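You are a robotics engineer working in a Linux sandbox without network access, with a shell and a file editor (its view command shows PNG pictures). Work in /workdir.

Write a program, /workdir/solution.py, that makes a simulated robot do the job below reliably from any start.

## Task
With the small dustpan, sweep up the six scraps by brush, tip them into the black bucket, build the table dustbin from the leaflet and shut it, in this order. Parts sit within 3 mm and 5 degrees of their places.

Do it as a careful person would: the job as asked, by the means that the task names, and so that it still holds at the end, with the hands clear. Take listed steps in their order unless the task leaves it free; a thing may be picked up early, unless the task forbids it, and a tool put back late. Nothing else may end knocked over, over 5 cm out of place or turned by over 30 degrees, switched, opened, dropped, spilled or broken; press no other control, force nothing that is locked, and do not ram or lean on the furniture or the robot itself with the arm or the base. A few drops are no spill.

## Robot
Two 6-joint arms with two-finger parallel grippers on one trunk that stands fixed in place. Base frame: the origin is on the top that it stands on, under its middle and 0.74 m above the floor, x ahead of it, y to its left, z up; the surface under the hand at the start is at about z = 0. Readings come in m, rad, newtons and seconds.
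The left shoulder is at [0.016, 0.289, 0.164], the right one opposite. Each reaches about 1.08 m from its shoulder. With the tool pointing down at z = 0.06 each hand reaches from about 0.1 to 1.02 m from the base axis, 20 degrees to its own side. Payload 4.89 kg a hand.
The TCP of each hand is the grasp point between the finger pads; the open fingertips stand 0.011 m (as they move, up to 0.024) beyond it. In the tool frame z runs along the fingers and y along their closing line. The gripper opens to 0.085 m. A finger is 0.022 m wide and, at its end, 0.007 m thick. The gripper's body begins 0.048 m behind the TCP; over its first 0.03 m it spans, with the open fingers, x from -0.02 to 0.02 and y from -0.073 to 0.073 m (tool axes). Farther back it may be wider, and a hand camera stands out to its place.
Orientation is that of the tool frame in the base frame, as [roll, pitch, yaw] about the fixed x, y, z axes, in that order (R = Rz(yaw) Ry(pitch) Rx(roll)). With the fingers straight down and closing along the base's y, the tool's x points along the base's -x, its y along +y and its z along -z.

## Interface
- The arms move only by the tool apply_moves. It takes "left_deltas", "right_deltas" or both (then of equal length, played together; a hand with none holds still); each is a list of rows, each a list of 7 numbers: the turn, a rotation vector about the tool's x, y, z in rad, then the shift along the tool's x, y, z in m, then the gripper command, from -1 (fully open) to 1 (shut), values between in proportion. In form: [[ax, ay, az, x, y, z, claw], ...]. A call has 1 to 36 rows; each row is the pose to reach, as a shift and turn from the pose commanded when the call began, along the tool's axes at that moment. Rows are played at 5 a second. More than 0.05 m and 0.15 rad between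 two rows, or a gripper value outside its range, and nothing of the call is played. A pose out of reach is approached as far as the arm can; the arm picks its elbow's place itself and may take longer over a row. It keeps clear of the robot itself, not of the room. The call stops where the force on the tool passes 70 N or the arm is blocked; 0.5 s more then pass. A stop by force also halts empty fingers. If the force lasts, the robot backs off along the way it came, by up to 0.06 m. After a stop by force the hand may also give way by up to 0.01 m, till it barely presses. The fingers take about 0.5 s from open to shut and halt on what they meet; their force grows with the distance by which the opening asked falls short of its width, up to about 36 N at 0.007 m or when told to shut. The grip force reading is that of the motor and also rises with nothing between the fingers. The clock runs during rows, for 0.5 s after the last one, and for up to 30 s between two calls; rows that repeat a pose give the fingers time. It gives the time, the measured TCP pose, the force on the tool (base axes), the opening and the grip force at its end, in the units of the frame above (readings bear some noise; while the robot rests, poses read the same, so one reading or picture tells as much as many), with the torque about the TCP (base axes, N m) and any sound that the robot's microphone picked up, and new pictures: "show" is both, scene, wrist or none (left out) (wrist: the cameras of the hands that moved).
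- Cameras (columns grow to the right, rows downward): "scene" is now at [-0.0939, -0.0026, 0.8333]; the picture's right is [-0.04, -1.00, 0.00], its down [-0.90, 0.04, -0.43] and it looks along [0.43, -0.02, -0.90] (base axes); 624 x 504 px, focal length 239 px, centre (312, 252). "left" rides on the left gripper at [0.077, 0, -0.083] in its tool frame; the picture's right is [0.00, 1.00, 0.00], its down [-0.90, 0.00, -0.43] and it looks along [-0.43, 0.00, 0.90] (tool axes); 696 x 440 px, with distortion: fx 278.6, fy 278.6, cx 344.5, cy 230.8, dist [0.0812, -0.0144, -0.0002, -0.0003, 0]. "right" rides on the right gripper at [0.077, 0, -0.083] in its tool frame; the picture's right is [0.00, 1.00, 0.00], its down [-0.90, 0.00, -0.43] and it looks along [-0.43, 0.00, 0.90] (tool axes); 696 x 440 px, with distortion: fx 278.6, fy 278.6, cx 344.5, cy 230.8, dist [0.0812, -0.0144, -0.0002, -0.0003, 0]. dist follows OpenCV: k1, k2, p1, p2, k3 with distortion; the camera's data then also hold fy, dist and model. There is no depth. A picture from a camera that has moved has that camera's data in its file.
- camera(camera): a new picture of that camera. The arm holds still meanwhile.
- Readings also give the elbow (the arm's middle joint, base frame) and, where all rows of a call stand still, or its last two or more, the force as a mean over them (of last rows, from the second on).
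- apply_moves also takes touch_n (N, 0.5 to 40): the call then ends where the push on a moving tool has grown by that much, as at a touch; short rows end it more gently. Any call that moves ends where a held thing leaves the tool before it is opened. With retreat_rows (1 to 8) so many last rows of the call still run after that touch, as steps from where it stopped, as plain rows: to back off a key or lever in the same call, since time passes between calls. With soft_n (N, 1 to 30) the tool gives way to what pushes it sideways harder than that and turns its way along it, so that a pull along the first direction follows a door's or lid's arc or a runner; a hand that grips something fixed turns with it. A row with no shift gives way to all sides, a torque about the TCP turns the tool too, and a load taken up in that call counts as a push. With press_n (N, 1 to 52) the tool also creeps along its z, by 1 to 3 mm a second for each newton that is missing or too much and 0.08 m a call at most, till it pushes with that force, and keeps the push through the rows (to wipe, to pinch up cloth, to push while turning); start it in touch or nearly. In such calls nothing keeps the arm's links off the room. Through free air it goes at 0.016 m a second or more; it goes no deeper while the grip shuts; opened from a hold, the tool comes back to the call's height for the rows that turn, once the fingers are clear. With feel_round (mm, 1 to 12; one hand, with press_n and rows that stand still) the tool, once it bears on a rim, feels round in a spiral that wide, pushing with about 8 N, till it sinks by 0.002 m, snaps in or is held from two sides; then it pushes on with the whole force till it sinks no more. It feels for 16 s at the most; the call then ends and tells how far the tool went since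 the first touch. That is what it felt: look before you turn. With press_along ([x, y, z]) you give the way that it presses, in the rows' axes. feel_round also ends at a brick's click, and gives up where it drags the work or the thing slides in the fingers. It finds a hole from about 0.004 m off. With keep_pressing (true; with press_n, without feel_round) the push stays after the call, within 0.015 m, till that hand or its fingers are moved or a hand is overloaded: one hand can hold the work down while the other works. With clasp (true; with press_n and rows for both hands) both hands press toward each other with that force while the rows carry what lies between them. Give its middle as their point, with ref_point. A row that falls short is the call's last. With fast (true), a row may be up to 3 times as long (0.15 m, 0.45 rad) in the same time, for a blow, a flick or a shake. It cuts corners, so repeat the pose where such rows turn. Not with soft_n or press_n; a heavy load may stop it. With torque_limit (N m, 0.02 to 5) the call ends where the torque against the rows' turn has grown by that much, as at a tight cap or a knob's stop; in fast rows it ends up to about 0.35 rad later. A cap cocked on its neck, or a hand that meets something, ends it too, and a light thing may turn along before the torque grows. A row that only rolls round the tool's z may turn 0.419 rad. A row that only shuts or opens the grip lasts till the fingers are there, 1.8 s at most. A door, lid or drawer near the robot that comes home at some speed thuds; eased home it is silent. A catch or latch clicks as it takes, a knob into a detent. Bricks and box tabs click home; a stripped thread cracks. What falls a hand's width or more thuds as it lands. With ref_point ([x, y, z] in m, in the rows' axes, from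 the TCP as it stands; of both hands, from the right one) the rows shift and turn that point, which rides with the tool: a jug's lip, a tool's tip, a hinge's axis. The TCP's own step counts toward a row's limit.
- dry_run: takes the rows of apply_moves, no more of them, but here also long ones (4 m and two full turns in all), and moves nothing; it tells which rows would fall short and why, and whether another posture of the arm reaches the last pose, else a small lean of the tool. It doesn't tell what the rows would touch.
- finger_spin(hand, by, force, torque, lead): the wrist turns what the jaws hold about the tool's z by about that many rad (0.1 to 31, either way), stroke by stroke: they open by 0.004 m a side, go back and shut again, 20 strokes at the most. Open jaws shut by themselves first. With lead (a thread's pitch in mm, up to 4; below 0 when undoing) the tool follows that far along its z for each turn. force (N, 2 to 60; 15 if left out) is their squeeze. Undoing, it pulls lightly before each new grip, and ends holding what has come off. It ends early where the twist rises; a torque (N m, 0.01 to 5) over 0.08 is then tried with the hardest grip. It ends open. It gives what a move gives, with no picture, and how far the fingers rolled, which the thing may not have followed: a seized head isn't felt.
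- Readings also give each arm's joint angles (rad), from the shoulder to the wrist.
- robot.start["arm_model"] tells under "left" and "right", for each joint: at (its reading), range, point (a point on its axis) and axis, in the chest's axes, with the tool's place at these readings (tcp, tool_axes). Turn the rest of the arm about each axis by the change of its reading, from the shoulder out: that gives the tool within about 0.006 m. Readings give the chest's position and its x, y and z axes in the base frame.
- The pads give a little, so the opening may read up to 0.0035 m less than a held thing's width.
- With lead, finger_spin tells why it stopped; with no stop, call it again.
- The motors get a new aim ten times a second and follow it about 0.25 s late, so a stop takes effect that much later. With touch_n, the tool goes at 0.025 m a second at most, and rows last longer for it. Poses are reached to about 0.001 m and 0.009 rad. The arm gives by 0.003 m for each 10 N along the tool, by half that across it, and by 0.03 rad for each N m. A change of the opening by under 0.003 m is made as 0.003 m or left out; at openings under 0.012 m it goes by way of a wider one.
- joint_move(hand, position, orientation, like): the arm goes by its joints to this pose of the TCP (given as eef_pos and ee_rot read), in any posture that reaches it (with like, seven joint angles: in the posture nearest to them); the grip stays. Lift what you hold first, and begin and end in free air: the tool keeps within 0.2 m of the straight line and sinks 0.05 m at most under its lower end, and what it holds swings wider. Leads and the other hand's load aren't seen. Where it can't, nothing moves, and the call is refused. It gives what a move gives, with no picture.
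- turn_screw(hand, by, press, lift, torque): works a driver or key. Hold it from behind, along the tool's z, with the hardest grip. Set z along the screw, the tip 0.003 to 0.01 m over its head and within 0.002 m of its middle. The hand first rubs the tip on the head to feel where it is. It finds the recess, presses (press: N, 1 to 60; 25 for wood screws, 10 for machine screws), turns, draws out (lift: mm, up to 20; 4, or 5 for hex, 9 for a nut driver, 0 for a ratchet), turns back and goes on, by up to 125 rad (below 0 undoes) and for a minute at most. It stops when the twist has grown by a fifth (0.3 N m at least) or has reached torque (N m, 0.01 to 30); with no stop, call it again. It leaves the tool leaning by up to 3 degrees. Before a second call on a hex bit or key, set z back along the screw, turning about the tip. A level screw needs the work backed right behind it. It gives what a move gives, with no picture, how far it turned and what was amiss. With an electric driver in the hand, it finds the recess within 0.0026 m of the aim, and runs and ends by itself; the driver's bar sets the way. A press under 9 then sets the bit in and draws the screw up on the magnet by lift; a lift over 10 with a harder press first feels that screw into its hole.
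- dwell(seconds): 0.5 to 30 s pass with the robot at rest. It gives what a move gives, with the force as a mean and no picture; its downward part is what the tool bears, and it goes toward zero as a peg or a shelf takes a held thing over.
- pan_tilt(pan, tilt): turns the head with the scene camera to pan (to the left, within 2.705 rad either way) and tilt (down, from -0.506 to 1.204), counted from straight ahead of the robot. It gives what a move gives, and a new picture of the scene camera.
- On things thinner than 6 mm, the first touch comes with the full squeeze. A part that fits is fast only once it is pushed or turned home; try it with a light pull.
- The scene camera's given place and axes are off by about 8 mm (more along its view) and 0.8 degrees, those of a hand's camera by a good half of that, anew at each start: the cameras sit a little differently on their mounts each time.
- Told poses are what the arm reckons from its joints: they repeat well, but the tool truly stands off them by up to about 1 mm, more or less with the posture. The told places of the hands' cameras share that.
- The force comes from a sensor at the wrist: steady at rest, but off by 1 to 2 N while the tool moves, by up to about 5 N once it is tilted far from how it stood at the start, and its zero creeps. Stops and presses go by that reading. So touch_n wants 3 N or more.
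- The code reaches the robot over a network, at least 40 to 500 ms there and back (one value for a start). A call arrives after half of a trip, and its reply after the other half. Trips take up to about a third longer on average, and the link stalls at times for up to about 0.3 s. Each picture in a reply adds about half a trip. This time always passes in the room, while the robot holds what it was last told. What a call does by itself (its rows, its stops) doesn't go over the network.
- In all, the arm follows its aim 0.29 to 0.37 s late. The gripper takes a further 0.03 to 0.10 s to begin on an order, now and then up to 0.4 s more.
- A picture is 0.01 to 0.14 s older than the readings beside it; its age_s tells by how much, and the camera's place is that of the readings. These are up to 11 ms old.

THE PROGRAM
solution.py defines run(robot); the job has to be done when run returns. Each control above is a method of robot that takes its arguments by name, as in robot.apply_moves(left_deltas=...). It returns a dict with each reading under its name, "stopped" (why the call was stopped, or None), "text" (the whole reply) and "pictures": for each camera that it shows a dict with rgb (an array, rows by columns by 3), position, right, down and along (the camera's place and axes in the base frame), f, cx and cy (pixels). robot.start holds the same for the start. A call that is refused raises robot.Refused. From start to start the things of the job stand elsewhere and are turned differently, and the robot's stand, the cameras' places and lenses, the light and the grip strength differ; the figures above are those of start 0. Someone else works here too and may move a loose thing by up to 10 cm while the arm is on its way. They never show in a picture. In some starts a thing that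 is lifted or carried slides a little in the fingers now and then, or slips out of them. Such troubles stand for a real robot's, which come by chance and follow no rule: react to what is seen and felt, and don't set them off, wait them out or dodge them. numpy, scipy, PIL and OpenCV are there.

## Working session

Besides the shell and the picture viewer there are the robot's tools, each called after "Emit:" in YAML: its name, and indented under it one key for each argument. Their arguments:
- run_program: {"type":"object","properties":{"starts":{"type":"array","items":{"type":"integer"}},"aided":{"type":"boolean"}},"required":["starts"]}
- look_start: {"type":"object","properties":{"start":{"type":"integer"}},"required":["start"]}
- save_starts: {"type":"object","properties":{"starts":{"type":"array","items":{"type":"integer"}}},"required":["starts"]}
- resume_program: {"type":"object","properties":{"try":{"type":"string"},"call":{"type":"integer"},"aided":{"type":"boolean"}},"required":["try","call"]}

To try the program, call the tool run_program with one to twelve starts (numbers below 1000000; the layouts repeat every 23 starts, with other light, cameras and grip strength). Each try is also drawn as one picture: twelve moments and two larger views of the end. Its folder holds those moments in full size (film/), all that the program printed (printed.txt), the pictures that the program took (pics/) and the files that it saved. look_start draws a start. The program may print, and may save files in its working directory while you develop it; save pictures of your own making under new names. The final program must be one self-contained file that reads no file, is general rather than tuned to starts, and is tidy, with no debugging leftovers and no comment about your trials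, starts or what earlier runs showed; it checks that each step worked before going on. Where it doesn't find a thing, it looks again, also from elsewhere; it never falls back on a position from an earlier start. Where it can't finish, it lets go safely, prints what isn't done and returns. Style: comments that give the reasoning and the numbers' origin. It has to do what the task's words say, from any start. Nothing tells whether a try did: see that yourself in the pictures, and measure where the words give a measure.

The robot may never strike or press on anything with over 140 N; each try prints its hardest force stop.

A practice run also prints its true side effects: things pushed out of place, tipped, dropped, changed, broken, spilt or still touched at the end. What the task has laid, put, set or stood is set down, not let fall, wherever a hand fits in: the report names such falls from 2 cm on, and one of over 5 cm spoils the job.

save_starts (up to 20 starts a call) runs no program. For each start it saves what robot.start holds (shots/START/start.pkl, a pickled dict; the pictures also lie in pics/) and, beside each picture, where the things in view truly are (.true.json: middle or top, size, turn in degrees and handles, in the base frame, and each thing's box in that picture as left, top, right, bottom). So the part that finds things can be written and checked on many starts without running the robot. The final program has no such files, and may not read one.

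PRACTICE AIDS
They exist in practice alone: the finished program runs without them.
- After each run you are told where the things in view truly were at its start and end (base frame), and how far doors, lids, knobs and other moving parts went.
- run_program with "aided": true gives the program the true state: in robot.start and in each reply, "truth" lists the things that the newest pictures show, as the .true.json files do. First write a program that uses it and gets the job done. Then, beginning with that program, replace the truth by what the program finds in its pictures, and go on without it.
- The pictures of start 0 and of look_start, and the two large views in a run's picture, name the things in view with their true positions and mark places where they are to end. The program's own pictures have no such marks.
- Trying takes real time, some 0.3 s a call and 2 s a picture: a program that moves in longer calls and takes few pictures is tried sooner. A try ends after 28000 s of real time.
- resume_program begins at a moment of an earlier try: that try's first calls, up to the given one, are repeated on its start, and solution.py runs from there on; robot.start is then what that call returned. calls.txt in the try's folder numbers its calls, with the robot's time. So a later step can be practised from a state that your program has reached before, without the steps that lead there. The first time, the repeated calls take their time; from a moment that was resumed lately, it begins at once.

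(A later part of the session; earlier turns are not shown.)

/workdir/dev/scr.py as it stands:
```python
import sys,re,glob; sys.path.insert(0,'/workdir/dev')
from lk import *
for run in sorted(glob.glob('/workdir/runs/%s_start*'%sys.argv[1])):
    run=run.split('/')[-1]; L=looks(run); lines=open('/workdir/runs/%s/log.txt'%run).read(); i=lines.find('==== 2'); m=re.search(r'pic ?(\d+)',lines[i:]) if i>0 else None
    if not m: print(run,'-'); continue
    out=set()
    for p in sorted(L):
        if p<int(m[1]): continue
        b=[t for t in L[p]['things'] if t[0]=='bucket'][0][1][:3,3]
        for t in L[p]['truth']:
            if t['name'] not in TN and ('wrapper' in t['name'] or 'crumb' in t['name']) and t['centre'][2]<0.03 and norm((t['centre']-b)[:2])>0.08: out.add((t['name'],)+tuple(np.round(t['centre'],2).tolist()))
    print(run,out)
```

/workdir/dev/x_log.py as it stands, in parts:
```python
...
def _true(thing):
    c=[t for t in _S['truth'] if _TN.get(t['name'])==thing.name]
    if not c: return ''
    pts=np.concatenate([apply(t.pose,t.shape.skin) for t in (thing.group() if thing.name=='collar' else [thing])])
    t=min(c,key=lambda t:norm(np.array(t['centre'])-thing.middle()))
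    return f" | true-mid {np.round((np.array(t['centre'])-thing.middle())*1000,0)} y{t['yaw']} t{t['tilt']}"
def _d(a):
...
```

Emit:
run_program:
  starts: [12,13,14,15,16,17,18,19,20,21,22,23]
  aided: true

```text
start 12: the program ran to its end; ended at 2465 s after 1340 calls; force stops 0; side effects: none; picture: runs/057_start12/film.png
truly, at the start (base frame, m): small dustpan middle [0.246, -0.449, 0.02], turned -47.0 degrees; black bucket middle [0.326, 0.351, 0.057], turned 54.0 degrees; bin plinth middle [0.196, -0.045, 0.011], turned -35.0 degrees; small bag roll middle [0.467, -0.085, 0.013], turned -40.0 degrees; small bag roll middle [0.329, -0.08, 0.013], turned -173.0 degrees; charcoal pod middle [0.355, -0.22, 0.012], turned 0.0 degrees; liner hoop middle [0.418, 0.037, 0.006], turned -163.0 degrees; bin shell middle [0.202, 0.167, 0.069], turned -21.0 degrees; lid collar middle [0.528, 0.307, 0.018], turned 177.0 degrees; brush comb middle [0.479, -0.281, 0.011], turned 8.0 degrees; brush hook middle [0.43, -0.178, 0.012], turned -128.0 degrees; label clip middle [0.512, -0.338, 0.009], turned 103.0 degrees; table bin lid middle [0.525, 0.237, 0.085], turned to 96.0 degrees (shut 0.0, open 96.0); leaflet middle [0.62, -0.031, 0.133], turned -92.0 degrees; hand brush middle [0.435, -0.342, 0.042], turned -10.0 degrees; bristles middle [0.434, -0.35, 0.015], turned to -0.0 degrees (shut -45.0, open 45.0)
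truly, at the end (base frame, m): small dustpan middle [0.245, -0.451, 0.02], turned -47.0 degrees; bin plinth middle [0.241, -0.021, 0.011], turned -91.0 degrees; bin shell middle [0.241, -0.021, 0.081], turned -91.0 degrees; lid collar middle [0.228, -0.021, 0.158], turned -91.0 degrees; brush comb middle [0.238, -0.113, 0.156], turned -92.0 degrees; brush hook middle [0.243, 0.071, 0.157], turned -91.0 degrees; label clip middle [0.163, -0.019, 0.156], turned -91.0 degrees; hand brush middle [0.431, -0.341, 0.042], turned -10.0 degrees; bristles middle [0.429, -0.35, 0.015], turned to -0.0 degrees (shut -45.0, open 45.0); bristles middle [0.432, -0.333, 0.015], turned to 0.0 degrees (shut -45.0, open 45.0); table bin lid middle [0.241, -0.021, 0.171], turned to 0.2 degrees (shut 0.0, open 96.0)
truly, parts that move: table bin lid turns from 0 (shut) to 96 (open) degrees: 96 at the start, -0 to 96 on the way, 0.2 at the end; bristles turns from -45 (shut) to 45 (open) degrees: -0 at the start, -0.3 to 0.3 on the way, 0 at the end; bristles turns from -45 (shut) to 45 (open) degrees: -0 at the start, -0 to -0 on the way, -0 at the end; bristles turns from -45 (shut) to 45 (open) degrees: -0 at the start, -0 to 0.2 on the way, 0.2 at the end; bristles turns from -45 (shut) to 45 (open) degrees: 0.1 at the start, 0.1 to 0.1 on the way, 0.1 at the end; bristles turns from -45 (shut) to 45 (open) degrees: 0.1 at the start, 0.1 to 0.1 on the way, 0.1 at the end; bristles turns from -45 (shut) to 45 (open) degrees: 0.2 at the start, 0.1 to 0.2 on the way, 0.1 at the end; bristles turns from -45 (shut) to 45 (open) degrees: 0.1 at the start, 0.1 to 0.1 on the way, 0.1 at the end

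start 13: the program ran to its end; ended at 1894 s after 1000 calls; force stops 0; side effects: none; picture: runs/057_start13/film.png
truly, at the start (base frame, m): small dustpan middle [0.1, -0.243, 0.02], turned -71.0 degrees; black bucket middle [0.26, 0.531, 0.057], turned 34.0 degrees; bin plinth middle [0.208, 0.097, 0.011], turned 25.0 degrees; small bag roll middle [0.463, 0.029, 0.013], turned -77.0 degrees; small bag roll middle [0.293, -0.013, 0.013], turned -98.0 degrees; charcoal pod middle [0.375, -0.051, 0.012], turned 22.0 degrees; liner hoop middle [0.388, 0.182, 0.006], turned -128.0 degrees; bin shell middle [0.217, 0.304, 0.069], turned 0.0 degrees; lid collar middle [0.469, 0.459, 0.018], turned -162.0 degrees; brush comb middle [0.441, -0.084, 0.011], turned -45.0 degrees; brush hook middle [0.296, -0.202, 0.012], turned 13.0 degrees; label clip middle [0.393, -0.146, 0.009], turned 32.0 degrees; table bin lid middle [0.49, 0.392, 0.085], turned to 96.0 degrees (shut 0.0, open 96.0); leaflet middle [0.622, 0.121, 0.133], turned -88.0 degrees; hand brush middle [0.435, -0.192, 0.042], turned -10.0 degrees; bristles middle [0.436, -0.184, 0.015], turned to -0.0 degrees (shut -45.0, open 45.0)
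truly, at the end (base frame, m): small dustpan middle [0.189, 0.128, 0.02], turned 15.0 degrees; black bucket middle [0.35, 0.091, 0.057], turned 170.0 degrees; bin plinth middle [0.5, -0.341, 0.011], turned 26.0 degrees; small bag roll middle [0.463, 0.029, 0.013], turned -77.0 degrees; small bag roll middle [0.34, -0.29, 0.013], turned -97.0 degrees; charcoal pod middle [0.375, -0.051, 0.012], turned 22.0 degrees; liner hoop middle [0.403, 0.226, 0.006], turned -116.0 degrees; bin shell middle [0.219, 0.305, 0.069], turned 0.0 degrees; lid collar middle [0.474, 0.455, 0.018], turned -156.0 degrees; brush comb middle [0.441, -0.084, 0.011], turned -45.0 degrees; brush hook middle [0.34, -0.38, 0.012], turned 14.0 degrees; label clip middle [0.393, -0.146, 0.009], turned 32.0 degrees; table bin lid middle [0.503, 0.391, 0.085], turned to 96.0 degrees (shut 0.0, open 96.0); leaflet middle [0.622, 0.121, 0.133], turned -88.0 degrees; hand brush middle [0.435, -0.192, 0.042], turned -10.0 degrees; bristles middle [0.433, -0.2, 0.015], turned to 0.0 degrees (shut -45.0, open 45.0)
truly, parts that move: table bin lid turns from 0 (shut) to 96 (open) degrees: 96 at the start, 96 to 96 on the way, 96 at the end; bristles turns from -45 (shut) to 45 (open) degrees: -0 at the start, -0 to 0.1 on the way, 0 at the end; bristles turns from -45 (shut) to 45 (open) degrees: -0 at the start, -0 to -0 on the way, -0 at the end; bristles turns from -45 (shut) to 45 (open) degrees: -0 at the start, -0 to -0 on the way, -0 at the end; bristles turns from -45 (shut) to 45 (open) degrees: -0.3 at the start, -0.3 to 0 on the way, 0 at the end; bristles turns from -45 (shut) to 45 (open) degrees: -0 at the start, -0.2 to -0 on the way, -0.1 at the end; bristles turns from -45 (shut) to 45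 (open) degrees: -0.2 at the start, -0.2 to -0 on the way, -0 at the end; bristles turns from -45 (shut) to 45 (open) degrees: -0.2 at the start, -0.2 to -0.1 on the way, -0.1 at the end
Stopped: there is no place from which to sweep the scraps up

start 14: the program ran to its end; ended at 2219 s after 955 calls; force stops 0; side effects: none; picture: runs/057_start14/film.png
truly, at the start (base frame, m): small dustpan middle [0.217, -0.376, 0.02], turned 30.0 degrees; black bucket middle [0.264, 0.378, 0.057], turned 74.0 degrees; bin plinth middle [0.176, -0.037, 0.011], turned 170.0 degrees; small bag roll middle [0.428, -0.009, 0.013], turned 153.0 degrees; small bag roll middle [0.176, -0.166, 0.013], turned 13.0 degrees; charcoal pod middle [0.352, 0.01, 0.012], turned -120.0 degrees; liner hoop middle [0.395, 0.136, 0.006], turned -167.0 degrees; bin shell middle [0.186, 0.144, 0.069], turned -70.0 degrees; lid collar middle [0.505, 0.417, 0.018], turned -156.0 degrees; brush comb middle [0.423, -0.084, 0.011], turned 176.0 degrees; brush hook middle [0.35, -0.344, 0.012], turned 42.0 degrees; label clip middle [0.437, -0.241, 0.009], turned 3.0 degrees; hand brush middle [0.435, -0.292, 0.042], turned -10.0 degrees; leaflet middle [0.614, 0.018, 0.133], turned -90.0 degrees; bristles middle [0.436, -0.284, 0.015], turned to -0.0 degrees (shut -45.0, open 45.0); table bin lid middle [0.533, 0.353, 0.085], turned to 96.0 degrees (shut 0.0, open 96.0)
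truly, at the end (base frame, m): small dustpan middle [0.246, -0.349, 0.02], turned 165.0 degrees; black bucket middle [0.304, 0.328, 0.047], turned 112.0 degrees; bin plinth middle [0.47, -0.441, 0.011], turned 170.0 degrees; small bag roll middle [0.571, -0.311, 0.013], turned 106.0 degrees; small bag roll middle [0.09, -0.191, 0.013], turned 58.0 degrees; charcoal pod middle [0.36, 0.249, 0.012], turned -127.0 degrees; liner hoop middle [0.395, 0.136, 0.006], turned -167.0 degrees; bin shell middle [0.186, 0.144, 0.069], turned -70.0 degrees; lid collar middle [0.505, 0.417, 0.018], turned -156.0 degrees; brush comb middle [0.423, -0.084, 0.011], turned 176.0 degrees; brush hook middle [0.35, -0.344, 0.012], turned 42.0 degrees; label clip middle [0.437, -0.241, 0.009], turned 3.0 degrees; hand brush middle [0.438, -0.293, 0.042], turned -11.0 degrees; table bin lid middle [0.533, 0.353, 0.085], turned to 96.0 degrees (shut 0.0, open 96.0); bristles middle [0.436, -0.301, 0.015], turned to 0.0 degrees (shut -45.0, open 45.0); bristles middle [0.439, -0.284, 0.015], turned to -0.0 degrees (shut -45.0, open 45.0)
truly, parts that move: bristles turns from -45 (shut) to 45 (open) degrees: -0 at the start, -2.4 to 0.6 on the way, -0 at the end; table bin lid turns from 0 (shut) to 96 (open) degrees: 96 at the start, 96 to 96 on the way, 96 at the end; bristles turns from -45 (shut) to 45 (open) degrees: -0 at the start, -0 to -0 on the way, -0 at the end; bristles turns from -45 (shut) to 45 (open) degrees: -0 at the start, -0 to -0 on the way, -0 at the end; bristles turns from -45 (shut) to 45 (open) degrees: 0.1 at the start, 0.1 to 0.1 on the way, 0.1 at the end; bristles turns from -45 (shut) to 45 (open) degrees: 0.2 at the start, 0.2 to 0.2 on the way, 0.2 at the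 end; bristles turns from -45 (shut) to 45 (open) degrees: 0.1 at the start, 0.1 to 0.1 on the way, 0.1 at the end; bristles turns from -45 (shut) to 45 (open) degrees: 0.1 at the start, 0.1 to 0.1 on the way, 0.1 at the end
Stopped: no hand can take the shell as it is needed

start 15: the program ran to its end; ended at 863 s after 410 calls; force stops 0; side effects: none; picture: runs/057_start15/film.png
truly, at the start (base frame, m): small dustpan middle [0.307, -0.394, 0.02], turned 21.0 degrees; black bucket middle [0.31, 0.522, 0.057], turned -133.0 degrees; bin plinth middle [0.284, 0.008, 0.011], turned -88.0 degrees; small bag roll middle [0.396, 0.019, 0.013], turned -56.0 degrees; small bag roll middle [0.412, -0.088, 0.013], turned 116.0 degrees; charcoal pod middle [0.122, 0.052, 0.012], turned 39.0 degrees; liner hoop middle [0.368, 0.233, 0.006], turned -5.0 degrees; bin shell middle [0.286, 0.144, 0.075], turned 61.0 degrees; lid collar middle [0.552, 0.449, 0.018], turned -103.0 degrees; brush comb middle [0.455, -0.151, 0.011], turned -68.0 degrees; brush hook middle [0.353, -0.2, 0.012], turned 138.0 degrees; label clip middle [0.102, -0.052, 0.009], turned -43.0 degrees; hand brush middle [0.435, -0.242, 0.042], turned -10.0 degrees; table bin lid middle [0.62, 0.433, 0.085], turned to 96.0 degrees (shut 0.0, open 96.0); bristles middle [0.436, -0.234, 0.015], turned to -0.0 degrees (shut -45.0, open 45.0); leaflet middle [0.622, 0.081, 0.133], turned -92.0 degrees
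truly, at the end (base frame, m): small dustpan middle [0.323, -0.33, 0.02], turned -150.0 degrees; black bucket middle [0.31, 0.522, 0.057], turned -133.0 degrees; bin plinth middle [0.569, -0.34, 0.011], turned -134.0 degrees; small bag roll middle [0.396, 0.019, 0.013], turned -56.0 degrees; small bag roll middle [0.412, -0.088, 0.013], turned 116.0 degrees; charcoal pod middle [0.122, 0.052, 0.012], turned 39.0 degrees; liner hoop middle [0.368, 0.233, 0.006], turned -5.0 degrees; bin shell middle [0.176, 0.193, 0.069], turned 16.0 degrees; lid collar middle [0.552, 0.449, 0.018], turned -103.0 degrees; brush comb middle [0.455, -0.151, 0.011], turned -68.0 degrees; brush hook middle [0.353, -0.2, 0.012], turned 138.0 degrees; label clip middle [0.102, -0.052, 0.009], turned -43.0 degrees; hand brush middle [0.433, -0.241, 0.042], turned -8.0 degrees; toffee wrapper middle [0.337, -0.317, 0.011], turned -146.0 degrees; foil crumb middle [0.324, -0.326, 0.008], turned 13.0 degrees; bristles middle [0.432, -0.25, 0.015], turned to 0.2 degrees (shut -45.0, open 45.0)
truly, parts that move: table bin lid turns from 0 (shut) to 96 (open) degrees: 96 at the start, 96 to 96 on the way, 96 at the end; bristles turns from -45 (shut) to 45 (open) degrees: -0 at the start, -1.3 to 0.2 on the way, 0.2 at the end; bristles turns from -45 (shut) to 45 (open) degrees: -0 at the start, -0 to -0 on the way, -0 at the end; bristles turns from -45 (shut) to 45 (open) degrees: -0 at the start, -0 to -0 on the way, -0 at the end; bristles turns from -45 (shut) to 45 (open) degrees: -0 at the start, -0 to -0 on the way, -0 at the end; bristles turns from -45 (shut) to 45 (open) degrees: -0.1 at the start, -0.1 to -0.1 on the way, -0.1 at the end; bristles turns from -45 (shut) to 45 (open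) degrees: -0 at the start, -0 to -0 on the way, -0 at the end; bristles turns from -45 (shut) to 45 (open) degrees: -0.1 at the start, -0.1 to -0 on the way, -0 at the end
Stopped: no hand can take the bucket as it is needed

start 16: the program ran to its end; ended at 3846 s after 1743 calls; force stops 0; side effects: none; picture: runs/057_start16/film.png
truly, at the start (base frame, m): small dustpan middle [0.296, -0.53, 0.02], turned 83.0 degrees; black bucket middle [0.194, 0.294, 0.057], turned -175.0 degrees; bin plinth middle [0.181, -0.103, 0.011], turned -91.0 degrees; small bag roll middle [0.397, -0.105, 0.013], turned -78.0 degrees; small bag roll middle [0.342, 0.016, 0.013], turned -171.0 degrees; charcoal pod middle [0.469, -0.245, 0.012], turned 140.0 degrees; liner hoop middle [0.434, 0.044, 0.006], turned -90.0 degrees; bin shell middle [0.158, 0.087, 0.069], turned 126.0 degrees; lid collar middle [0.493, 0.286, 0.018], turned -93.0 degrees; brush comb middle [0.292, -0.163, 0.011], turned -38.0 degrees; brush hook middle [0.342, -0.384, 0.012], turned 3.0 degrees; label clip middle [0.391, -0.175, 0.009], turned -140.0 degrees; leaflet middle [0.614, -0.082, 0.133], turned -90.0 degrees; hand brush middle [0.435, -0.392, 0.042], turned -10.0 degrees; bristles middle [0.436, -0.384, 0.015], turned to -0.0 degrees (shut -45.0, open 45.0); table bin lid middle [0.563, 0.282, 0.085], turned to 96.0 degrees (shut 0.0, open 96.0)
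truly, at the end (base frame, m): small dustpan middle [0.297, -0.537, 0.02], turned 80.0 degrees; black bucket middle [0.261, -0.062, 0.103], turned -90.0 degrees; bin plinth middle [0.261, -0.062, 0.011], turned 90.0 degrees; bin shell middle [0.261, -0.062, 0.081], turned 91.0 degrees; lid collar middle [0.249, -0.062, 0.158], turned -90.0 degrees; brush comb middle [0.262, -0.154, 0.156], turned -90.0 degrees; brush hook middle [0.261, 0.03, 0.157], turned -90.0 degrees; label clip middle [0.184, -0.063, 0.156], turned -90.0 degrees; hand brush middle [0.435, -0.393, 0.042], turned -9.0 degrees; bristles middle [0.436, -0.384, 0.015], turned to -0.2 degrees (shut -45.0, open 45.0); table bin lid middle [0.262, -0.062, 0.171], turned to 0.2 degrees (shut 0.0, open 96.0)
truly, parts that move: bristles turns from -45 (shut) to 45 (open) degrees: -0 at the start, -0.2 to 0.1 on the way, -0.2 at the end; table bin lid turns from 0 (shut) to 96 (open) degrees: 96 at the start, -0 to 96 on the way, 0.2 at the end; bristles turns from -45 (shut) to 45 (open) degrees: -0 at the start, -0 to -0 on the way, -0 at the end; bristles turns from -45 (shut) to 45 (open) degrees: -0 at the start, -0.2 to 0.5 on the way, -0.2 at the end; bristles turns from -45 (shut) to 45 (open) degrees: -0 at the start, -0 to -0 on the way, -0 at the end; bristles turns from -45 (shut) to 45 (open) degrees: 0.3 at the start, 0.3 to 0.3 on the way, 0.3 at the end; bristles turns from -45 (shut) to 45 (open) degrees: -0 at the start, -0 to -0 on the way, -0 at the end; bristles turns from -45 (shut) to 45 (open) degrees: 0.1 at the start, 0.1 to 0.1 on the way, 0.1 at the end

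start 17: the program ran to its end; ended at 957 s after 486 calls; force stops 0; side effects: none; picture: runs/057_start17/film.png
truly, at the start (base frame, m): small dustpan middle [0.191, -0.244, 0.02], turned -92.0 degrees; black bucket middle [0.309, 0.504, 0.057], turned -98.0 degrees; bin plinth middle [0.159, 0.069, 0.011], turned 72.0 degrees; small bag roll middle [0.567, -0.152, 0.013], turned 3.0 degrees; small bag roll middle [0.428, -0.049, 0.013], turned -155.0 degrees; charcoal pod middle [0.456, 0.025, 0.012], turned -125.0 degrees; liner hoop middle [0.432, 0.227, 0.006], turned -105.0 degrees; bin shell middle [0.222, 0.31, 0.069], turned -57.0 degrees; lid collar middle [0.483, 0.457, 0.018], turned 180.0 degrees; brush comb middle [0.42, 0.342, 0.011], turned 108.0 degrees; brush hook middle [0.352, -0.189, 0.012], turned -156.0 degrees; label clip middle [0.345, -0.295, 0.009], turned 163.0 degrees; table bin lid middle [0.483, 0.387, 0.085], turned to 96.0 degrees (shut 0.0, open 96.0); leaflet middle [0.614, 0.118, 0.133], turned -90.0 degrees; hand brush middle [0.435, -0.192, 0.042], turned -10.0 degrees; bristles middle [0.436, -0.184, 0.015], turned to -0.0 degrees (shut -45.0, open 45.0)
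truly, at the end (base frame, m): small dustpan middle [0.071, -0.122, 0.02], turned 105.0 degrees; black bucket middle [0.363, 0.356, 0.061], turned -56.0 degrees; bin plinth middle [0.159, 0.069, 0.011], turned 72.0 degrees; small bag roll middle [0.567, -0.152, 0.013], turned 3.0 degrees; small bag roll middle [0.428, -0.049, 0.013], turned -155.0 degrees; charcoal pod middle [0.456, 0.025, 0.012], turned -125.0 degrees; liner hoop middle [0.432, 0.227, 0.006], turned -105.0 degrees; bin shell middle [0.224, 0.31, 0.069], turned -57.0 degrees; lid collar middle [0.48, 0.41, 0.018], turned -162.0 degrees; brush comb middle [0.426, 0.32, 0.011], turned 67.0 degrees; brush hook middle [0.451, -0.3, 0.012], turned -156.0 degrees; label clip middle [0.345, -0.295, 0.009], turned 163.0 degrees; table bin lid middle [0.501, 0.344, 0.085], turned to 96.0 degrees (shut 0.0, open 96.0); leaflet middle [0.614, 0.118, 0.133], turned -90.0 degrees; hand brush middle [0.437, -0.193, 0.042], turned -11.0 degrees; bristles middle [0.435, -0.201, 0.015], turned to -0.0 degrees (shut -45.0, open 45.0)
truly, parts that move: table bin lid turns from 0 (shut) to 96 (open) degrees: 96 at the start, 96 to 96 on the way, 96 at the end; bristles turns from -45 (shut) to 45 (open) degrees: -0 at the start, -0 to -0 on the way, -0 at the end; bristles turns from -45 (shut) to 45 (open) degrees: -0 at the start, -0.1 to -0 on the way, -0.1 at the end; bristles turns from -45 (shut) to 45 (open) degrees: -0 at the start, -0.1 to -0 on the way, -0.1 at the end; bristles turns from -45 (shut) to 45 (open) degrees: -0 at the start, -0 to -0 on the way, -0 at the end; bristles turns from -45 (shut) to 45 (open) degrees: -0 at the start, -0 to -0 on the way, -0 at the end; bristles turns from -45 (shut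) to 45 (open) degrees: -0 at the start, -0 to -0 on the way, -0 at the end; bristles turns from -45 (shut) to 45 (open) degrees: -0 at the start, -0 to -0 on the way, -0 at the end
Stopped: there is no place from which to sweep the scraps up

start 18: the program ran to its end; ended at 4052 s after 1983 calls; force stops 0; side effects: none; picture: runs/057_start18/film.png
truly, at the start (base frame, m): small dustpan middle [0.216, -0.377, 0.02], turned -179.0 degrees; black bucket middle [0.265, 0.426, 0.057], turned 47.0 degrees; bin plinth middle [0.273, 0.018, 0.011], turned -91.0 degrees; small bag roll middle [0.384, -0.142, 0.013], turned 133.0 degrees; small bag roll middle [0.372, -0.061, 0.013], turned -15.0 degrees; charcoal pod middle [0.311, 0.117, 0.012], turned -103.0 degrees; liner hoop middle [0.423, 0.199, 0.006], turned -19.0 degrees; bin shell middle [0.221, 0.204, 0.069], turned -175.0 degrees; lid collar middle [0.522, 0.491, 0.018], turned 168.0 degrees; brush comb middle [0.459, -0.154, 0.011], turned -110.0 degrees; brush hook middle [0.434, -0.064, 0.012], turned -5.0 degrees; label clip middle [0.11, -0.048, 0.009], turned 58.0 degrees; table bin lid middle [0.507, 0.423, 0.085], turned to 96.0 degrees (shut 0.0, open 96.0); hand brush middle [0.435, -0.242, 0.042], turned -10.0 degrees; leaflet middle [0.614, 0.03, 0.133], turned -90.0 degrees
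truly, at the end (base frame, m): small dustpan middle [0.234, -0.376, 0.02], turned -167.0 degrees; black bucket middle [0.276, 0.018, 0.103], turned 89.0 degrees; bin plinth middle [0.275, 0.019, 0.011], turned -91.0 degrees; bin shell middle [0.275, 0.019, 0.081], turned -91.0 degrees; lid collar middle [0.262, 0.019, 0.158], turned -91.0 degrees; brush comb middle [0.273, -0.072, 0.156], turned -91.0 degrees; brush hook middle [0.276, 0.112, 0.157], turned -91.0 degrees; label clip middle [0.197, 0.021, 0.156], turned -91.0 degrees; table bin lid middle [0.275, 0.019, 0.171], turned to 0.2 degrees (shut 0.0, open 96.0); hand brush middle [0.435, -0.241, 0.042], turned -10.0 degrees; bristles middle [0.433, -0.25, 0.015], turned to -0.1 degrees (shut -45.0, open 45.0); bristles middle [0.436, -0.233, 0.015], turned to 0.1 degrees (shut -45.0, open 45.0); leaflet middle [0.614, 0.03, 0.133], turned -90.0 degrees
truly, parts that move: table bin lid turns from 0 (shut) to 96 (open) degrees: 96 at the start, -0 to 96 on the way, 0.2 at the end; bristles turns from -45 (shut) to 45 (open) degrees: -0 at the start, -0.1 to 0.1 on the way, 0.1 at the end; bristles turns from -45 (shut) to 45 (open) degrees: -0 at the start, -0 to 0.2 on the way, 0.2 at the end; bristles turns from -45 (shut) to 45 (open) degrees: -0 at the start, -0 to 0.6 on the way, 0.1 at the end; bristles turns from -45 (shut) to 45 (open) degrees: 0.2 at the start, 0.2 to 0.2 on the way, 0.2 at the end; bristles turns from -45 (shut) to 45 (open) degrees: 0.2 at the start, 0.2 to 0.2 on the way, 0.2 at the end; bristles turns from -45 (shut) to 45 (open) degrees: 0.2 at the start, 0.2 to 0.2 on the way, 0.2 at the end; bristles turns from -45 (shut) to 45 (open) degrees: 0.1 at the start, 0.1 to 0.1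 on the way, 0.1 at the end

start 19: the program ran to its end; ended at 2602 s after 1280 calls; force stops 0; side effects: none; picture: runs/057_start19/film.png
truly, at the start (base frame, m): small dustpan middle [0.275, -0.367, 0.02], turned -180.0 degrees; black bucket middle [0.272, 0.344, 0.057], turned 51.0 degrees; bin plinth middle [0.149, -0.033, 0.011], turned 159.0 degrees; small bag roll middle [0.165, -0.237, 0.013], turned -75.0 degrees; small bag roll middle [0.285, -0.029, 0.013], turned -100.0 degrees; charcoal pod middle [0.385, -0.083, 0.012], turned 170.0 degrees; liner hoop middle [0.337, 0.118, 0.006], turned 12.0 degrees; bin shell middle [0.104, 0.148, 0.069], turned -150.0 degrees; lid collar middle [0.48, 0.391, 0.018], turned 112.0 degrees; brush comb middle [0.415, -0.33, 0.011], turned 59.0 degrees; brush hook middle [0.446, -0.198, 0.012], turned -20.0 degrees; label clip middle [0.054, -0.235, 0.009], turned 128.0 degrees; leaflet middle [0.603, -0.016, 0.133], turned -85.0 degrees; hand brush middle [0.435, -0.292, 0.042], turned -10.0 degrees; bristles middle [0.436, -0.284, 0.015], turned to -0.0 degrees (shut -45.0, open 45.0); table bin lid middle [0.415, 0.365, 0.085], turned to 96.0 degrees (shut 0.0, open 96.0)
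truly, at the end (base frame, m): small dustpan middle [0.291, -0.363, 0.02], turned -168.0 degrees; black bucket middle [0.149, -0.034, 0.103], turned 160.0 degrees; bin plinth middle [0.15, -0.033, 0.011], turned 159.0 degrees; bin shell middle [0.15, -0.033, 0.081], turned 160.0 degrees; lid collar middle [0.146, -0.045, 0.158], turned -20.0 degrees; brush comb middle [0.236, -0.065, 0.156], turned -20.0 degrees; brush hook middle [0.063, 0.0, 0.157], turned -20.0 degrees; label clip middle [0.123, -0.106, 0.156], turned -20.0 degrees; hand brush middle [0.432, -0.292, 0.042], turned -10.0 degrees; bristles middle [0.431, -0.3, 0.015], turned to -0.0 degrees (shut -45.0, open 45.0); bristles middle [0.434, -0.284, 0.015], turned to 0.0 degrees (shut -45.0, open 45.0); leaflet middle [0.603, -0.016, 0.133], turned -85.0 degrees
truly, parts that move: bristles turns from -45 (shut) to 45 (open) degrees: -0 at the start, -0.2 to -0 on the way, -0 at the end; table bin lid turns from 0 (shut) to 96 (open) degrees: 96 at the start, -0 to 96 on the way, 0.2 at the end; bristles turns from -45 (shut) to 45 (open) degrees: -0 at the start, -0.1 to -0 on the way, -0.1 at the end; bristles turns from -45 (shut) to 45 (open) degrees: -0 at the start, -0 to 0.1 on the way, 0.1 at the end; bristles turns from -45 (shut) to 45 (open) degrees: -0.2 at the start, -0.2 to -0.2 on the way, -0.2 at the end; bristles turns from -45 (shut) to 45 (open) degrees: -0.2 at the start, -0.2 to -0.1 on the way, -0.1 at the end; bristles turns from -45 (shut) to 45 (open) degrees: -0.1 at the start, -0.1 to -0.1 on the way, -0.1 at the end; bristles turns from -45 (shut) to 45 (open) degrees: -0.1 at the start, -0.1 to -0.1 on the way, -0.1 at the end

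start 20: the program ran to its end; ended at 2188 s after 1103 calls; force stops 0; side effects: none; picture: runs/057_start20/film.png
truly, at the start (base frame, m): small dustpan middle [0.368, -0.563, 0.02], turned 105.0 degrees; black bucket middle [0.233, 0.25, 0.057], turned 173.0 degrees; bin plinth middle [0.22, -0.13, 0.011], turned 111.0 degrees; small bag roll middle [0.355, -0.097, 0.013], turned 117.0 degrees; small bag roll middle [0.23, -0.002, 0.013], turned 61.0 degrees; charcoal pod middle [0.314, -0.013, 0.012], turned 131.0 degrees; liner hoop middle [0.445, 0.068, 0.006], turned -88.0 degrees; bin shell middle [0.214, 0.117, 0.069], turned -2.0 degrees; lid collar middle [0.491, 0.302, 0.018], turned 41.0 degrees; brush comb middle [0.459, -0.166, 0.011], turned -168.0 degrees; brush hook middle [0.321, -0.403, 0.012], turned 84.0 degrees; label clip middle [0.473, -0.344, 0.009], turned -171.0 degrees; hand brush middle [0.435, -0.392, 0.042], turned -10.0 degrees; bristles middle [0.434, -0.4, 0.015], turned to -0.0 degrees (shut -45.0, open 45.0); bristles middle [0.436, -0.384, 0.015], turned to -0.0 degrees (shut -45.0, open 45.0); leaflet middle [0.614, -0.082, 0.133], turned -90.0 degrees
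truly, at the end (base frame, m): small dustpan middle [0.368, -0.563, 0.02], turned 105.0 degrees; black bucket middle [0.262, -0.122, 0.103], turned -91.0 degrees; bin plinth middle [0.262, -0.122, 0.011], turned 89.0 degrees; bin shell middle [0.262, -0.122, 0.081], turned -91.0 degrees; lid collar middle [0.249, -0.122, 0.158], turned -91.0 degrees; brush comb middle [0.261, -0.213, 0.156], turned -91.0 degrees; brush hook middle [0.263, -0.03, 0.157], turned -91.0 degrees; label clip middle [0.184, -0.121, 0.156], turned -91.0 degrees; hand brush middle [0.434, -0.391, 0.042], turned -10.0 degrees; bristles middle [0.436, -0.383, 0.015], turned to 0.0 degrees (shut -45.0, open 45.0); table bin lid middle [0.262, -0.122, 0.171], turned to 0.2 degrees (shut 0.0, open 96.0); paper crumb middle [0.241, -0.156, 0.057], turned -7.0 degrees
truly, parts that move: bristles turns from -45 (shut) to 45 (open) degrees: -0 at the start, -0.1 to -0 on the way, -0.1 at the end; bristles turns from -45 (shut) to 45 (open) degrees: -0 at the start, -0 to -0 on the way, -0 at the end; table bin lid turns from 0 (shut) to 96 (open) degrees: 96 at the start, -0 to 96 on the way, 0.2 at the end; bristles turns from -45 (shut) to 45 (open) degrees: -0 at the start, -0.1 to 0.2 on the way, 0 at the end; bristles turns from -45 (shut) to 45 (open) degrees: -0.2 at the start, -0.2 to -0.2 on the way, -0.2 at the end; bristles turns from -45 (shut) to 45 (open) degrees: -0.2 at the start, -0.2 to -0.2 on the way, -0.2 at the end; bristles turns from -45 (shut) to 45 (open) degrees: -0.1 at the start, -0.1 to -0.1 on the way, -0.1 at the end; bristles turns from -45 (shut) to 45 (open) degrees: -0.1 at the start, -0.1 to -0.1 on the way, -0.1 at the end

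start 21: the program ran to its end; ended at 3272 s after 1598 calls; force stops 0; side effects: none; picture: runs/057_start21/film.png
truly, at the start (base frame, m): small dustpan middle [0.235, -0.444, 0.02], turned 155.0 degrees; black bucket middle [0.3, 0.421, 0.057], turned -83.0 degrees; bin plinth middle [0.243, -0.04, 0.011], turned -93.0 degrees; small bag roll middle [0.391, 0.003, 0.013], turned -67.0 degrees; small bag roll middle [0.25, -0.28, 0.013], turned 15.0 degrees; charcoal pod middle [0.416, -0.13, 0.012], turned -4.0 degrees; liner hoop middle [0.416, 0.119, 0.006], turned -95.0 degrees; bin shell middle [0.261, 0.192, 0.069], turned 169.0 degrees; lid collar middle [0.464, 0.405, 0.018], turned 78.0 degrees; brush comb middle [0.444, -0.079, 0.011], turned -180.0 degrees; brush hook middle [0.386, -0.353, 0.012], turned 138.0 degrees; label clip middle [0.483, -0.385, 0.009], turned 4.0 degrees; leaflet middle [0.616, 0.047, 0.133], turned -92.0 degrees; hand brush middle [0.435, -0.292, 0.042], turned -10.0 degrees; bristles middle [0.436, -0.284, 0.015], turned to -0.0 degrees (shut -45.0, open 45.0)
truly, at the end (base frame, m): small dustpan middle [0.236, -0.444, 0.02], turned 155.0 degrees; bin plinth middle [0.203, 0.045, 0.011], turned -89.0 degrees; bin shell middle [0.203, 0.045, 0.081], turned -89.0 degrees; lid collar middle [0.19, 0.044, 0.158], turned -89.0 degrees; brush comb middle [0.205, -0.047, 0.156], turned -89.0 degrees; brush hook middle [0.201, 0.137, 0.157], turned -89.0 degrees; label clip middle [0.125, 0.043, 0.156], turned -89.0 degrees; hand brush middle [0.436, -0.292, 0.042], turned -10.0 degrees; bristles middle [0.435, -0.3, 0.015], turned to -0.0 degrees (shut -45.0, open 45.0); bristles middle [0.437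, -0.284, 0.015], turned to -0.0 degrees (shut -45.0, open 45.0); table bin lid middle [0.203, 0.045, 0.171], turned to 0.2 degrees (shut 0.0, open 96.0); leaflet middle [0.616, 0.047, 0.133], turned -92.0 degrees
truly, parts that move: bristles turns from -45 (shut) to 45 (open) degrees: -0 at the start, -0 to -0 on the way, -0 at the end; table bin lid turns from 0 (shut) to 96 (open) degrees: 96 at the start, -0 to 96 on the way, 0.2 at the end; bristles turns from -45 (shut) to 45 (open) degrees: -0 at the start, -0 to -0 on the way, -0 at the end; bristles turns from -45 (shut) to 45 (open) degrees: -0 at the start, -0.3 to -0 on the way, -0.3 at the end; bristles turns from -45 (shut) to 45 (open) degrees: -0.3 at the start, -0.4 to -0.1 on the way, -0.1 at the end; bristles turns from -45 (shut) to 45 (open) degrees: -0.2 at the start, -0.2 to 0 on the way, 0 at the end; bristles turns from -45 (shut) to 45 (open) degrees: -0.2 at the start, -0.2 to -0.1 on the way, -0.1 at the end; bristles turns from -45 (shut) to 45 (open) degrees: -0.1 at the start, -0.1 to -0.1 on the way, -0.1 at the end

start 22: the program ran to its end; ended at 1359 s after 727 calls; force stops 0; side effects: none; picture: runs/057_start22/film.png
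truly, at the start (base frame, m): small dustpan middle [0.045, -0.233, 0.02], turned 79.0 degrees; black bucket middle [0.254, 0.48, 0.057], turned 176.0 degrees; bin plinth middle [0.275, 0.089, 0.011], turned -88.0 degrees; small bag roll middle [0.13, 0.14, 0.013], turned -91.0 degrees; small bag roll middle [0.319, -0.2, 0.013], turned 23.0 degrees; charcoal pod middle [0.462, -0.092, 0.012], turned 68.0 degrees; liner hoop middle [0.405, 0.235, 0.006], turned -177.0 degrees; bin shell middle [0.216, 0.318, 0.069], turned 29.0 degrees; lid collar middle [0.545, 0.474, 0.018], turned -135.0 degrees; brush comb middle [0.413, 0.111, 0.011], turned -137.0 degrees; brush hook middle [0.211, -0.209, 0.012], turned 93.0 degrees; label clip middle [0.171, 0.057, 0.009], turned 70.0 degrees; hand brush middle [0.435, -0.192, 0.042], turned -10.0 degrees; bristles middle [0.434, -0.2, 0.015], turned to -0.0 degrees (shut -45.0, open 45.0); bristles middle [0.436, -0.184, 0.015], turned to -0.0 degrees (shut -45.0, open 45.0); table bin lid middle [0.595, 0.425, 0.085], turned to 96.0 degrees (shut 0.0, open 96.0)
truly, at the end (base frame, m): small dustpan middle [0.045, -0.233, 0.02], turned 79.0 degrees; black bucket middle [0.25, -0.08, 0.057], turned 131.0 degrees; bin plinth middle [0.275, 0.089, 0.011], turned -88.0 degrees; small bag roll middle [0.274, 0.128, 0.025], turned 92.0 degrees; small bag roll middle [0.276, 0.05, 0.025], turned -88.0 degrees; charcoal pod middle [0.48, -0.097, 0.014], turned 61.0 degrees; liner hoop middle [0.405, 0.235, 0.006], turned -177.0 degrees; bin shell middle [0.216, 0.318, 0.069], turned 29.0 degrees; lid collar middle [0.545, 0.474, 0.018], turned -135.0 degrees; brush comb middle [0.413, 0.111, 0.011], turned -137.0 degrees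; brush hook middle [0.369, -0.09, 0.012], turned 93.0 degrees; label clip middle [0.049, 0.2, 0.009], turned 26.0 degrees; table bin lid middle [0.595, 0.425, 0.085], turned to 96.0 degrees (shut 0.0, open 96.0); leaflet middle [0.618, 0.109, 0.133], turned -88.0 degrees; hand brush middle [0.439, -0.193, 0.042], turned -11.0 degrees; bristles middle [0.438, -0.201, 0.015], turned to 0.0 degrees (shut -45.0, open 45.0)
truly, parts that move: bristles turns from -45 (shut) to 45 (open) degrees: -0 at the start, -0 to -0 on the way, -0 at the end; bristles turns from -45 (shut) to 45 (open) degrees: -0 at the start, -0 to -0 on the way, -0 at the end; table bin lid turns from 0 (shut) to 96 (open) degrees: 96 at the start, 96 to 96 on the way, 96 at the end; bristles turns from -45 (shut) to 45 (open) degrees: -0 at the start, -0 to 0.1 on the way, 0 at the end; bristles turns from -45 (shut) to 45 (open) degrees: 0 at the start, 0 to 0 on the way, 0 at the end; bristles turns from -45 (shut) to 45 (open) degrees: 0 at the start, 0 to 0 on the way, 0 at the end; bristles turns from -45 (shut) to 45 (open) degrees: 0.1 at the start, 0 to 0.1 on the way, 0 at the end; bristles turns from -45 (shut) to 45 (open) degrees: 0 at the start, 0 to 0 on the way, 0 at the end
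Stopped: no hand can take the pod as it is needed

start 23: the program ran to its end; ended at 3128 s after 1541 calls; force stops 0; side effects: none; picture: runs/057_start23/film.png
truly, at the start (base frame, m): small dustpan middle [0.252, -0.421, 0.02], turned 37.0 degrees; black bucket middle [0.264, 0.343, 0.057], turned -178.0 degrees; bin plinth middle [0.195, -0.018, 0.011], turned -175.0 degrees; small bag roll middle [0.338, 0.001, 0.013], turned -141.0 degrees; small bag roll middle [0.451, -0.056, 0.013], turned 103.0 degrees; charcoal pod middle [0.357, 0.184, 0.012], turned 12.0 degrees; liner hoop middle [0.444, 0.058, 0.006], turned -84.0 degrees; bin shell middle [0.145, 0.156, 0.069], turned 50.0 degrees; lid collar middle [0.502, 0.404, 0.018], turned 39.0 degrees; brush comb middle [0.453, -0.117, 0.011], turned 1.0 degrees; brush hook middle [0.458, -0.225, 0.012], turned 180.0 degrees; label clip middle [0.443, -0.381, 0.009], turned -169.0 degrees; leaflet middle [0.625, 0.005, 0.133], turned -91.0 degrees; hand brush middle [0.435, -0.292, 0.042], turned -10.0 degrees; bristles middle [0.436, -0.284, 0.015], turned to -0.0 degrees (shut -45.0, open 45.0); torn wrapper corner middle [0.329, -0.209, 0.006], turned 95.0 degrees
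truly, at the end (base frame, m): small dustpan middle [0.251, -0.42, 0.02], turned 37.0 degrees; bin plinth middle [0.3, 0.039, 0.011], turned 90.0 degrees; bin shell middle [0.3, 0.039, 0.081], turned -90.0 degrees; lid collar middle [0.288, 0.039, 0.158], turned -90.0 degrees; brush comb middle [0.301, -0.053, 0.156], turned -90.0 degrees; brush hook middle [0.3, 0.131, 0.157], turned -90.0 degrees; label clip middle [0.223, 0.039, 0.156], turned -90.0 degrees; table bin lid middle [0.301, 0.039, 0.171], turned to 0.2 degrees (shut 0.0, open 96.0); hand brush middle [0.435, -0.293, 0.042], turned -10.0 degrees; bristles middle [0.433, -0.301, 0.015], turned to 0.0 degrees (shut -45.0, open 45.0); bristles middle [0.436, -0.284, 0.015], turned to -0.0 degrees (shut -45.0, open 45.0); leaflet middle [0.625, 0.005, 0.133], turned -91.0 degrees
truly, parts that move: bristles turns from -45 (shut) to 45 (open) degrees: -0 at the start, -0.5 to 0.5 on the way, -0 at the end; table bin lid turns from 0 (shut) to 96 (open) degrees: 96 at the start, -0 to 96 on the way, 0.2 at the end; bristles turns from -45 (shut) to 45 (open) degrees: -0 at the start, -0 to -0 on the way, -0 at the end; bristles turns from -45 (shut) to 45 (open) degrees: -0 at the start, -0.2 to 0.5 on the way, -0 at the end; bristles turns from -45 (shut) to 45 (open) degrees: -0 at the start, -0 to 0.3 on the way, 0.2 at the end; bristles turns from -45 (shut) to 45 (open) degrees: -0 at the start, -0 to -0 on the way, -0 at the end; bristles turns from -45 (shut) to 45 (open) degrees: -0 at the start, -0 to -0 on the way, -0 at the end; bristles turns from -45 (shut) to 45 (open) degrees: -0 at the start, -0 to -0 on the way, -0 at the end
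```

```bash
cd /workdir; for s in 13 14 15 17 22; do echo "== $s"; grep "PRINT\|INJECTED.*;\|STOPPED\|fallen\| drag " runs/057_start$s/log.txt | grep -v "PRINT.*left the tool" | sed 's/^\[ *\([0-9]*\) *[0-9]*\] */\1 /; s/STOPPED stopped: //; s/PRINT Trouble: //; s/true-mid/T/; s/; the commanded.*//' | cut -c1-125 | uniq -f1 | head -14; done
```

```text
== 13
76 fallen collar pic 16 0.51 (471.6 445.7 -1.1 y-163 t1.2)  | T [2. 1. 1.] y-162.0 t0 21s
108 fallen collar pic 24 0.5 (471.3 446.0 -1.4 y-162 t1.3)  | T [2. 1. 1.] y-162.0 t0 33s
124 fallen collar pic 28 0.5 (472.0 447.9 -2.5 y-162 t1.6)  | T [ 1. -1.  2.] y-162.0 t0 18s
582 INJECTED bucket left the tool
601 fallen bucket pic 119 0.65 (402.2 279.9 11.6 y11 t0.3)  | T [1. 1. 0.] y11.0 t0 14s
640 the bucket is not where it was.
994 there is no place from which to sweep the scraps up.
994 PRINT Stopped: there is no place from which to sweep the scraps up
== 14
124 INJECTED pod left the tool
142 fallen pod pic 31 0.65 (361.1 36.4 0.4 y-161 t0.9)  | T [-1. -1. -0.] y-129.0 t0 5s
603 INJECTED bucket left the tool
621 fallen bucket pic 112 0.66 (310.9 350.5 44.3 y112 t85.0)  | T [-1. -0. -0.] y111.0 t85 14s
621 drag bucket
647 fallen bucket pic 116 0.63 (274.1 350.2 44.5 y111 t87.6)  | T [-1. -0.  0.] y112.0 t88 11s
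647 drag bucket
674 fallen bucket pic 120 0.76 (200.5 323.5 43.2 y112 t88.1)  | T [-0.  0.  2.] y112.0 t88 10s
674 drag bucket
703 fallen bucket pic 124 0.69 (215.3 400.4 45.0 y113 t87.9)  | T [ 0. -0. -0.] y113.0 t88 11s
703 drag bucket
733 fallen bucket pic 128 0.72 (201.8 322.6 43.2 y112 t88.4)  | T [-0.  0.  2.] y112.0 t88 10s
733 drag bucket
742 the bucket stays on its side.
== 15
361 no hand can take the bucket as it is needed.
406 PRINT Stopped: no hand can take the bucket as it is needed
== 17
286 INJECTED bucket left the tool
307 fallen bucket pic 59 0.44 (451.8 532.0 70.5 y-3 t88.8)  | T [4. 4. 3.] y-99.0 t88 10s
340 fallen bucket pic 67 0.62 (462.3 533.5 27.6 y-178 t34.0)  | T [-14. -85.   0.] y-99.0 t88 41s
356 fallen bucket pic 71 0.57 (393.0 498.1 61.4 y-8 t88.2)  | T [-1. -9. 12.] y-99.0 t88 10s
356 drag bucket
384 fallen bucket pic 75 0.71 (310.8 404.7 40.0 y98 t68.6)  | T [-0.  1.  1.] y-82.0 t68 11s
384 drag bucket
408 fallen bucket pic 79 0.63 (318.1 325.4 40.4 y124 t70.0)  | T [0. 1. 1.] y-56.0 t70 12s
408 drag bucket
408 no hand can get at the bucket.
408 drag bucket
408 no hand can get at the bucket.
408 drag bucket
408 no hand can get at the bucket.
== 22
104 INJECTED hook left the tool
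219 STOPPED stopped in row 3 (right hand): the held thing left the tool
235 fallen brush pic 49 0.63 (436.1 -190.2 -0.5 y169 t2.0)  | T [-1. -1. 17.] y-10.0 t0 7s
636 STOPPED stopped in row 17 (left hand): the held thing left the tool
653 fallen roll pic 124 0.5 (179.4 126.5 0.9 y-32 t8.1)  | T [-1. -0. -1.] y-31.0 t0 8s
703 INJECTED pod left the tool
721 fallen pod pic 138 0.6 (469.5 -91.6 12.7 y45 t85.4)  | T [0. 1. 0.] y61.0 t90 6s
721 no hand can take the pod as it is needed.
721 PRINT Stopped: no hand can take the pod as it is needed
```

```bash
cd /workdir; for s in 12 16 18 19 20 21 23; do echo "== $s"; grep "PRINT\|STOPPED\|fallen\| drag " runs/057_start$s/log.txt | grep -v "PRINT.*left the tool" | sed 's/^\[ *\([0-9]*\) *[0-9]*\] */\1 /; s/STOPPED stopped: INJECTED \([a-z]*\).*/INJ-\1/; s/PRINT Trouble: //; s/fallen \([a-z]*\) pic [0-9]* \([0-9.]*\) ([^ ]* [^ ]* \([-0-9]*\)[^ ]* [^ ]* t\([0-9]*\).*true-mid \(.*\]\) y.* t\([0-9]*\) .*/\1 \2 z\3 t\4\/\6/; s/; the commanded.*//; s/STOPPED stopped in row.*held thing.*/REAL/' | cut -c1-70 | uniq -f1 | tr '\n' ';' | cut -c1-1000; echo; done; python3 dev/scr.py 057
```

```text
== 12
322 INJ-bucket;339 bucket 0.61 z6 t7/8;517 INJ-roll;537 roll 0.56 z0 t11/180;621 INJ-shell;638 shell 0.63 z55 t88/88;638 drag shell;663 shell 0.55 z56 t89/88;663 drag shell;690 shell 0.6 z54 t88/88;831 REAL;851 hoop 0.6 z0 t0/0;909 INJ-collar;927 collar 0.47 z0 t1/0;962 collar 0.47 z-0 t2/0;977 collar 0.48 z-0 t1/0;1047 hook 0.56 z-1 t0/0;

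== 16
384 REAL;401 pan 0.59 z2 t1/0;609 INJ-pod;628 pod 0.66 z20 t0/0;684 INJ-shell;775 INJ-bucket;792 bucket 0.79 z43 t87/88;792 drag bucket;824 bucket 0.66 z43 t87/88;824 drag bucket;851 bucket 0.68 z43 t87/88;948 the right hand finds no way to [0.18 0.23 0.07].;982 the right hand finds no way to [0.18 0.22 0.07].;1018 the right hand finds no way to [0.18 0.23 0.07].;1293 REAL;1314 hoop 0.69 z-0 t0/0;1332 INJ-hoop;1352 hoop 0.68 z0 t0/0;1461 INJ-hook;1483 hook 0.65 z-0 t0/0;1499 hook 0.54 z-0 t0/0;

== 18
352 INJ-bucket;386 bucket 0.65 z42 t87/88;386 drag bucket;415 bucket 0.66 z43 t87/88;415 drag bucket;444 bucket 0.77 z43 t87/88;454 the right hand fell 0.047 m and 0.70 rad short.;487 bucket 0.61 z42 t87/88;499 the right hand fell 0.047 m and 0.70 rad short.;532 bucket 0.62 z42 t87/88;543 the right hand fell 0.040 m and 0.58 rad short.;576 bucket 0.65 z42 t87/88;956 INJ-shell;980 shell 0.56 z15 t7/7;1085 INJ-hoop;1103 hoop 0.72 z0 t0/0;1211 hook 0.54 z-1 t0/0;1284 the hook does not click.;1447 INJ-label;1468 label 0.61 z8 t90/90;1487 label 0.68 z8 t89/90;1487 drag label;1526 label 0.63 z7 t89/90;1545 label 0.65 z8 t90/90;1545 drag label;1579 label 0.71 z8 t91/90;1602 label 0.6 z7 t89/90;1602 drag label;1635 label 0.62 z6 t87/90;1658 label 0.59 z7 t90/90;1658 drag label;1698 label 0.72 z8 t90/90;1718 label 0.63 z7 t90/90;1718 drag label;1749 label 0.58 z9 t89/90;1770 label 0.67 z7 t90/90;1770 drag label;1802 label 0.61 z8 t91/90;1815 label 0.63 z7 t90/90;1815 drag label;1847 label 0.56 

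== 19
620 INJ-shell;637 shell 0.62 z-0 t0/0;746 INJ-hoop;764 hoop 0.67 z-0 t0/0;1052 REAL;1072 label 0.61 z9 t89/90;1084 label 0.56 z10 t90/90;1146 INJ-label;1165 label 0.54 z7 t83/0;1183 label 0.62 z-0 t0/0;

== 20
310 the right hand finds no way to [0.25 0.38 0.18].;715 INJ-collar;733 collar 0.5 z-0 t1/0;884 INJ-comb;905 comb 0.73 z0 t1/0;918 comb 0.61 z-1 t0/0;

== 21
417 REAL;434 bucket 0.72 z0 t0/0;585 the fingers met something on their way to the plinth.;713 REAL;736 pod 0.75 z-0 t0/0;790 INJ-shell;815 shell 0.65 z22 t21/21;888 INJ-bucket;905 bucket 0.76 z-0 t0/0;961 INJ-hoop;980 hoop 0.82 z150 t0/0;1080 the collar does not go down into its place.;1119 REAL;1138 collar 0.49 z-0 t1/0;1233 REAL;1253 hook 0.6 z5 t87/90;1269 hook 0.49 z6 t89/90;1364 the hook does not click.;

== 23
91 the left hand finds no way to [ 0.02 -0.16  0.07].;140 the left hand finds no way to [ 0.03 -0.16  0.07].;828 the fingers did not close as they should on the roll.;853 the roll lies too near another thing for this grasp.;964 INJ-pod;982 pod 0.73 z12 t0/0;1017 INJ-shell;1034 shell 0.64 z-0 t0/0;1139 INJ-hoop;1160 hoop 0.6 z0 t0/0;1217 INJ-collar;1240 collar 0.49 z141 t0/0;1281 hook 0.44 z0 t1/0;1421 label 0.49 z10 t90/90;

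057_start12 set()
057_start13 -
057_start14 -
057_start15 -
057_start16 {('milk sweet wrapper', 0.31, 0.36, 0.01)}
057_start17 -
057_start18 set()
057_start19 set()
057_start20 set()
057_start21 set()
057_start22 set()
057_start23 set()
```

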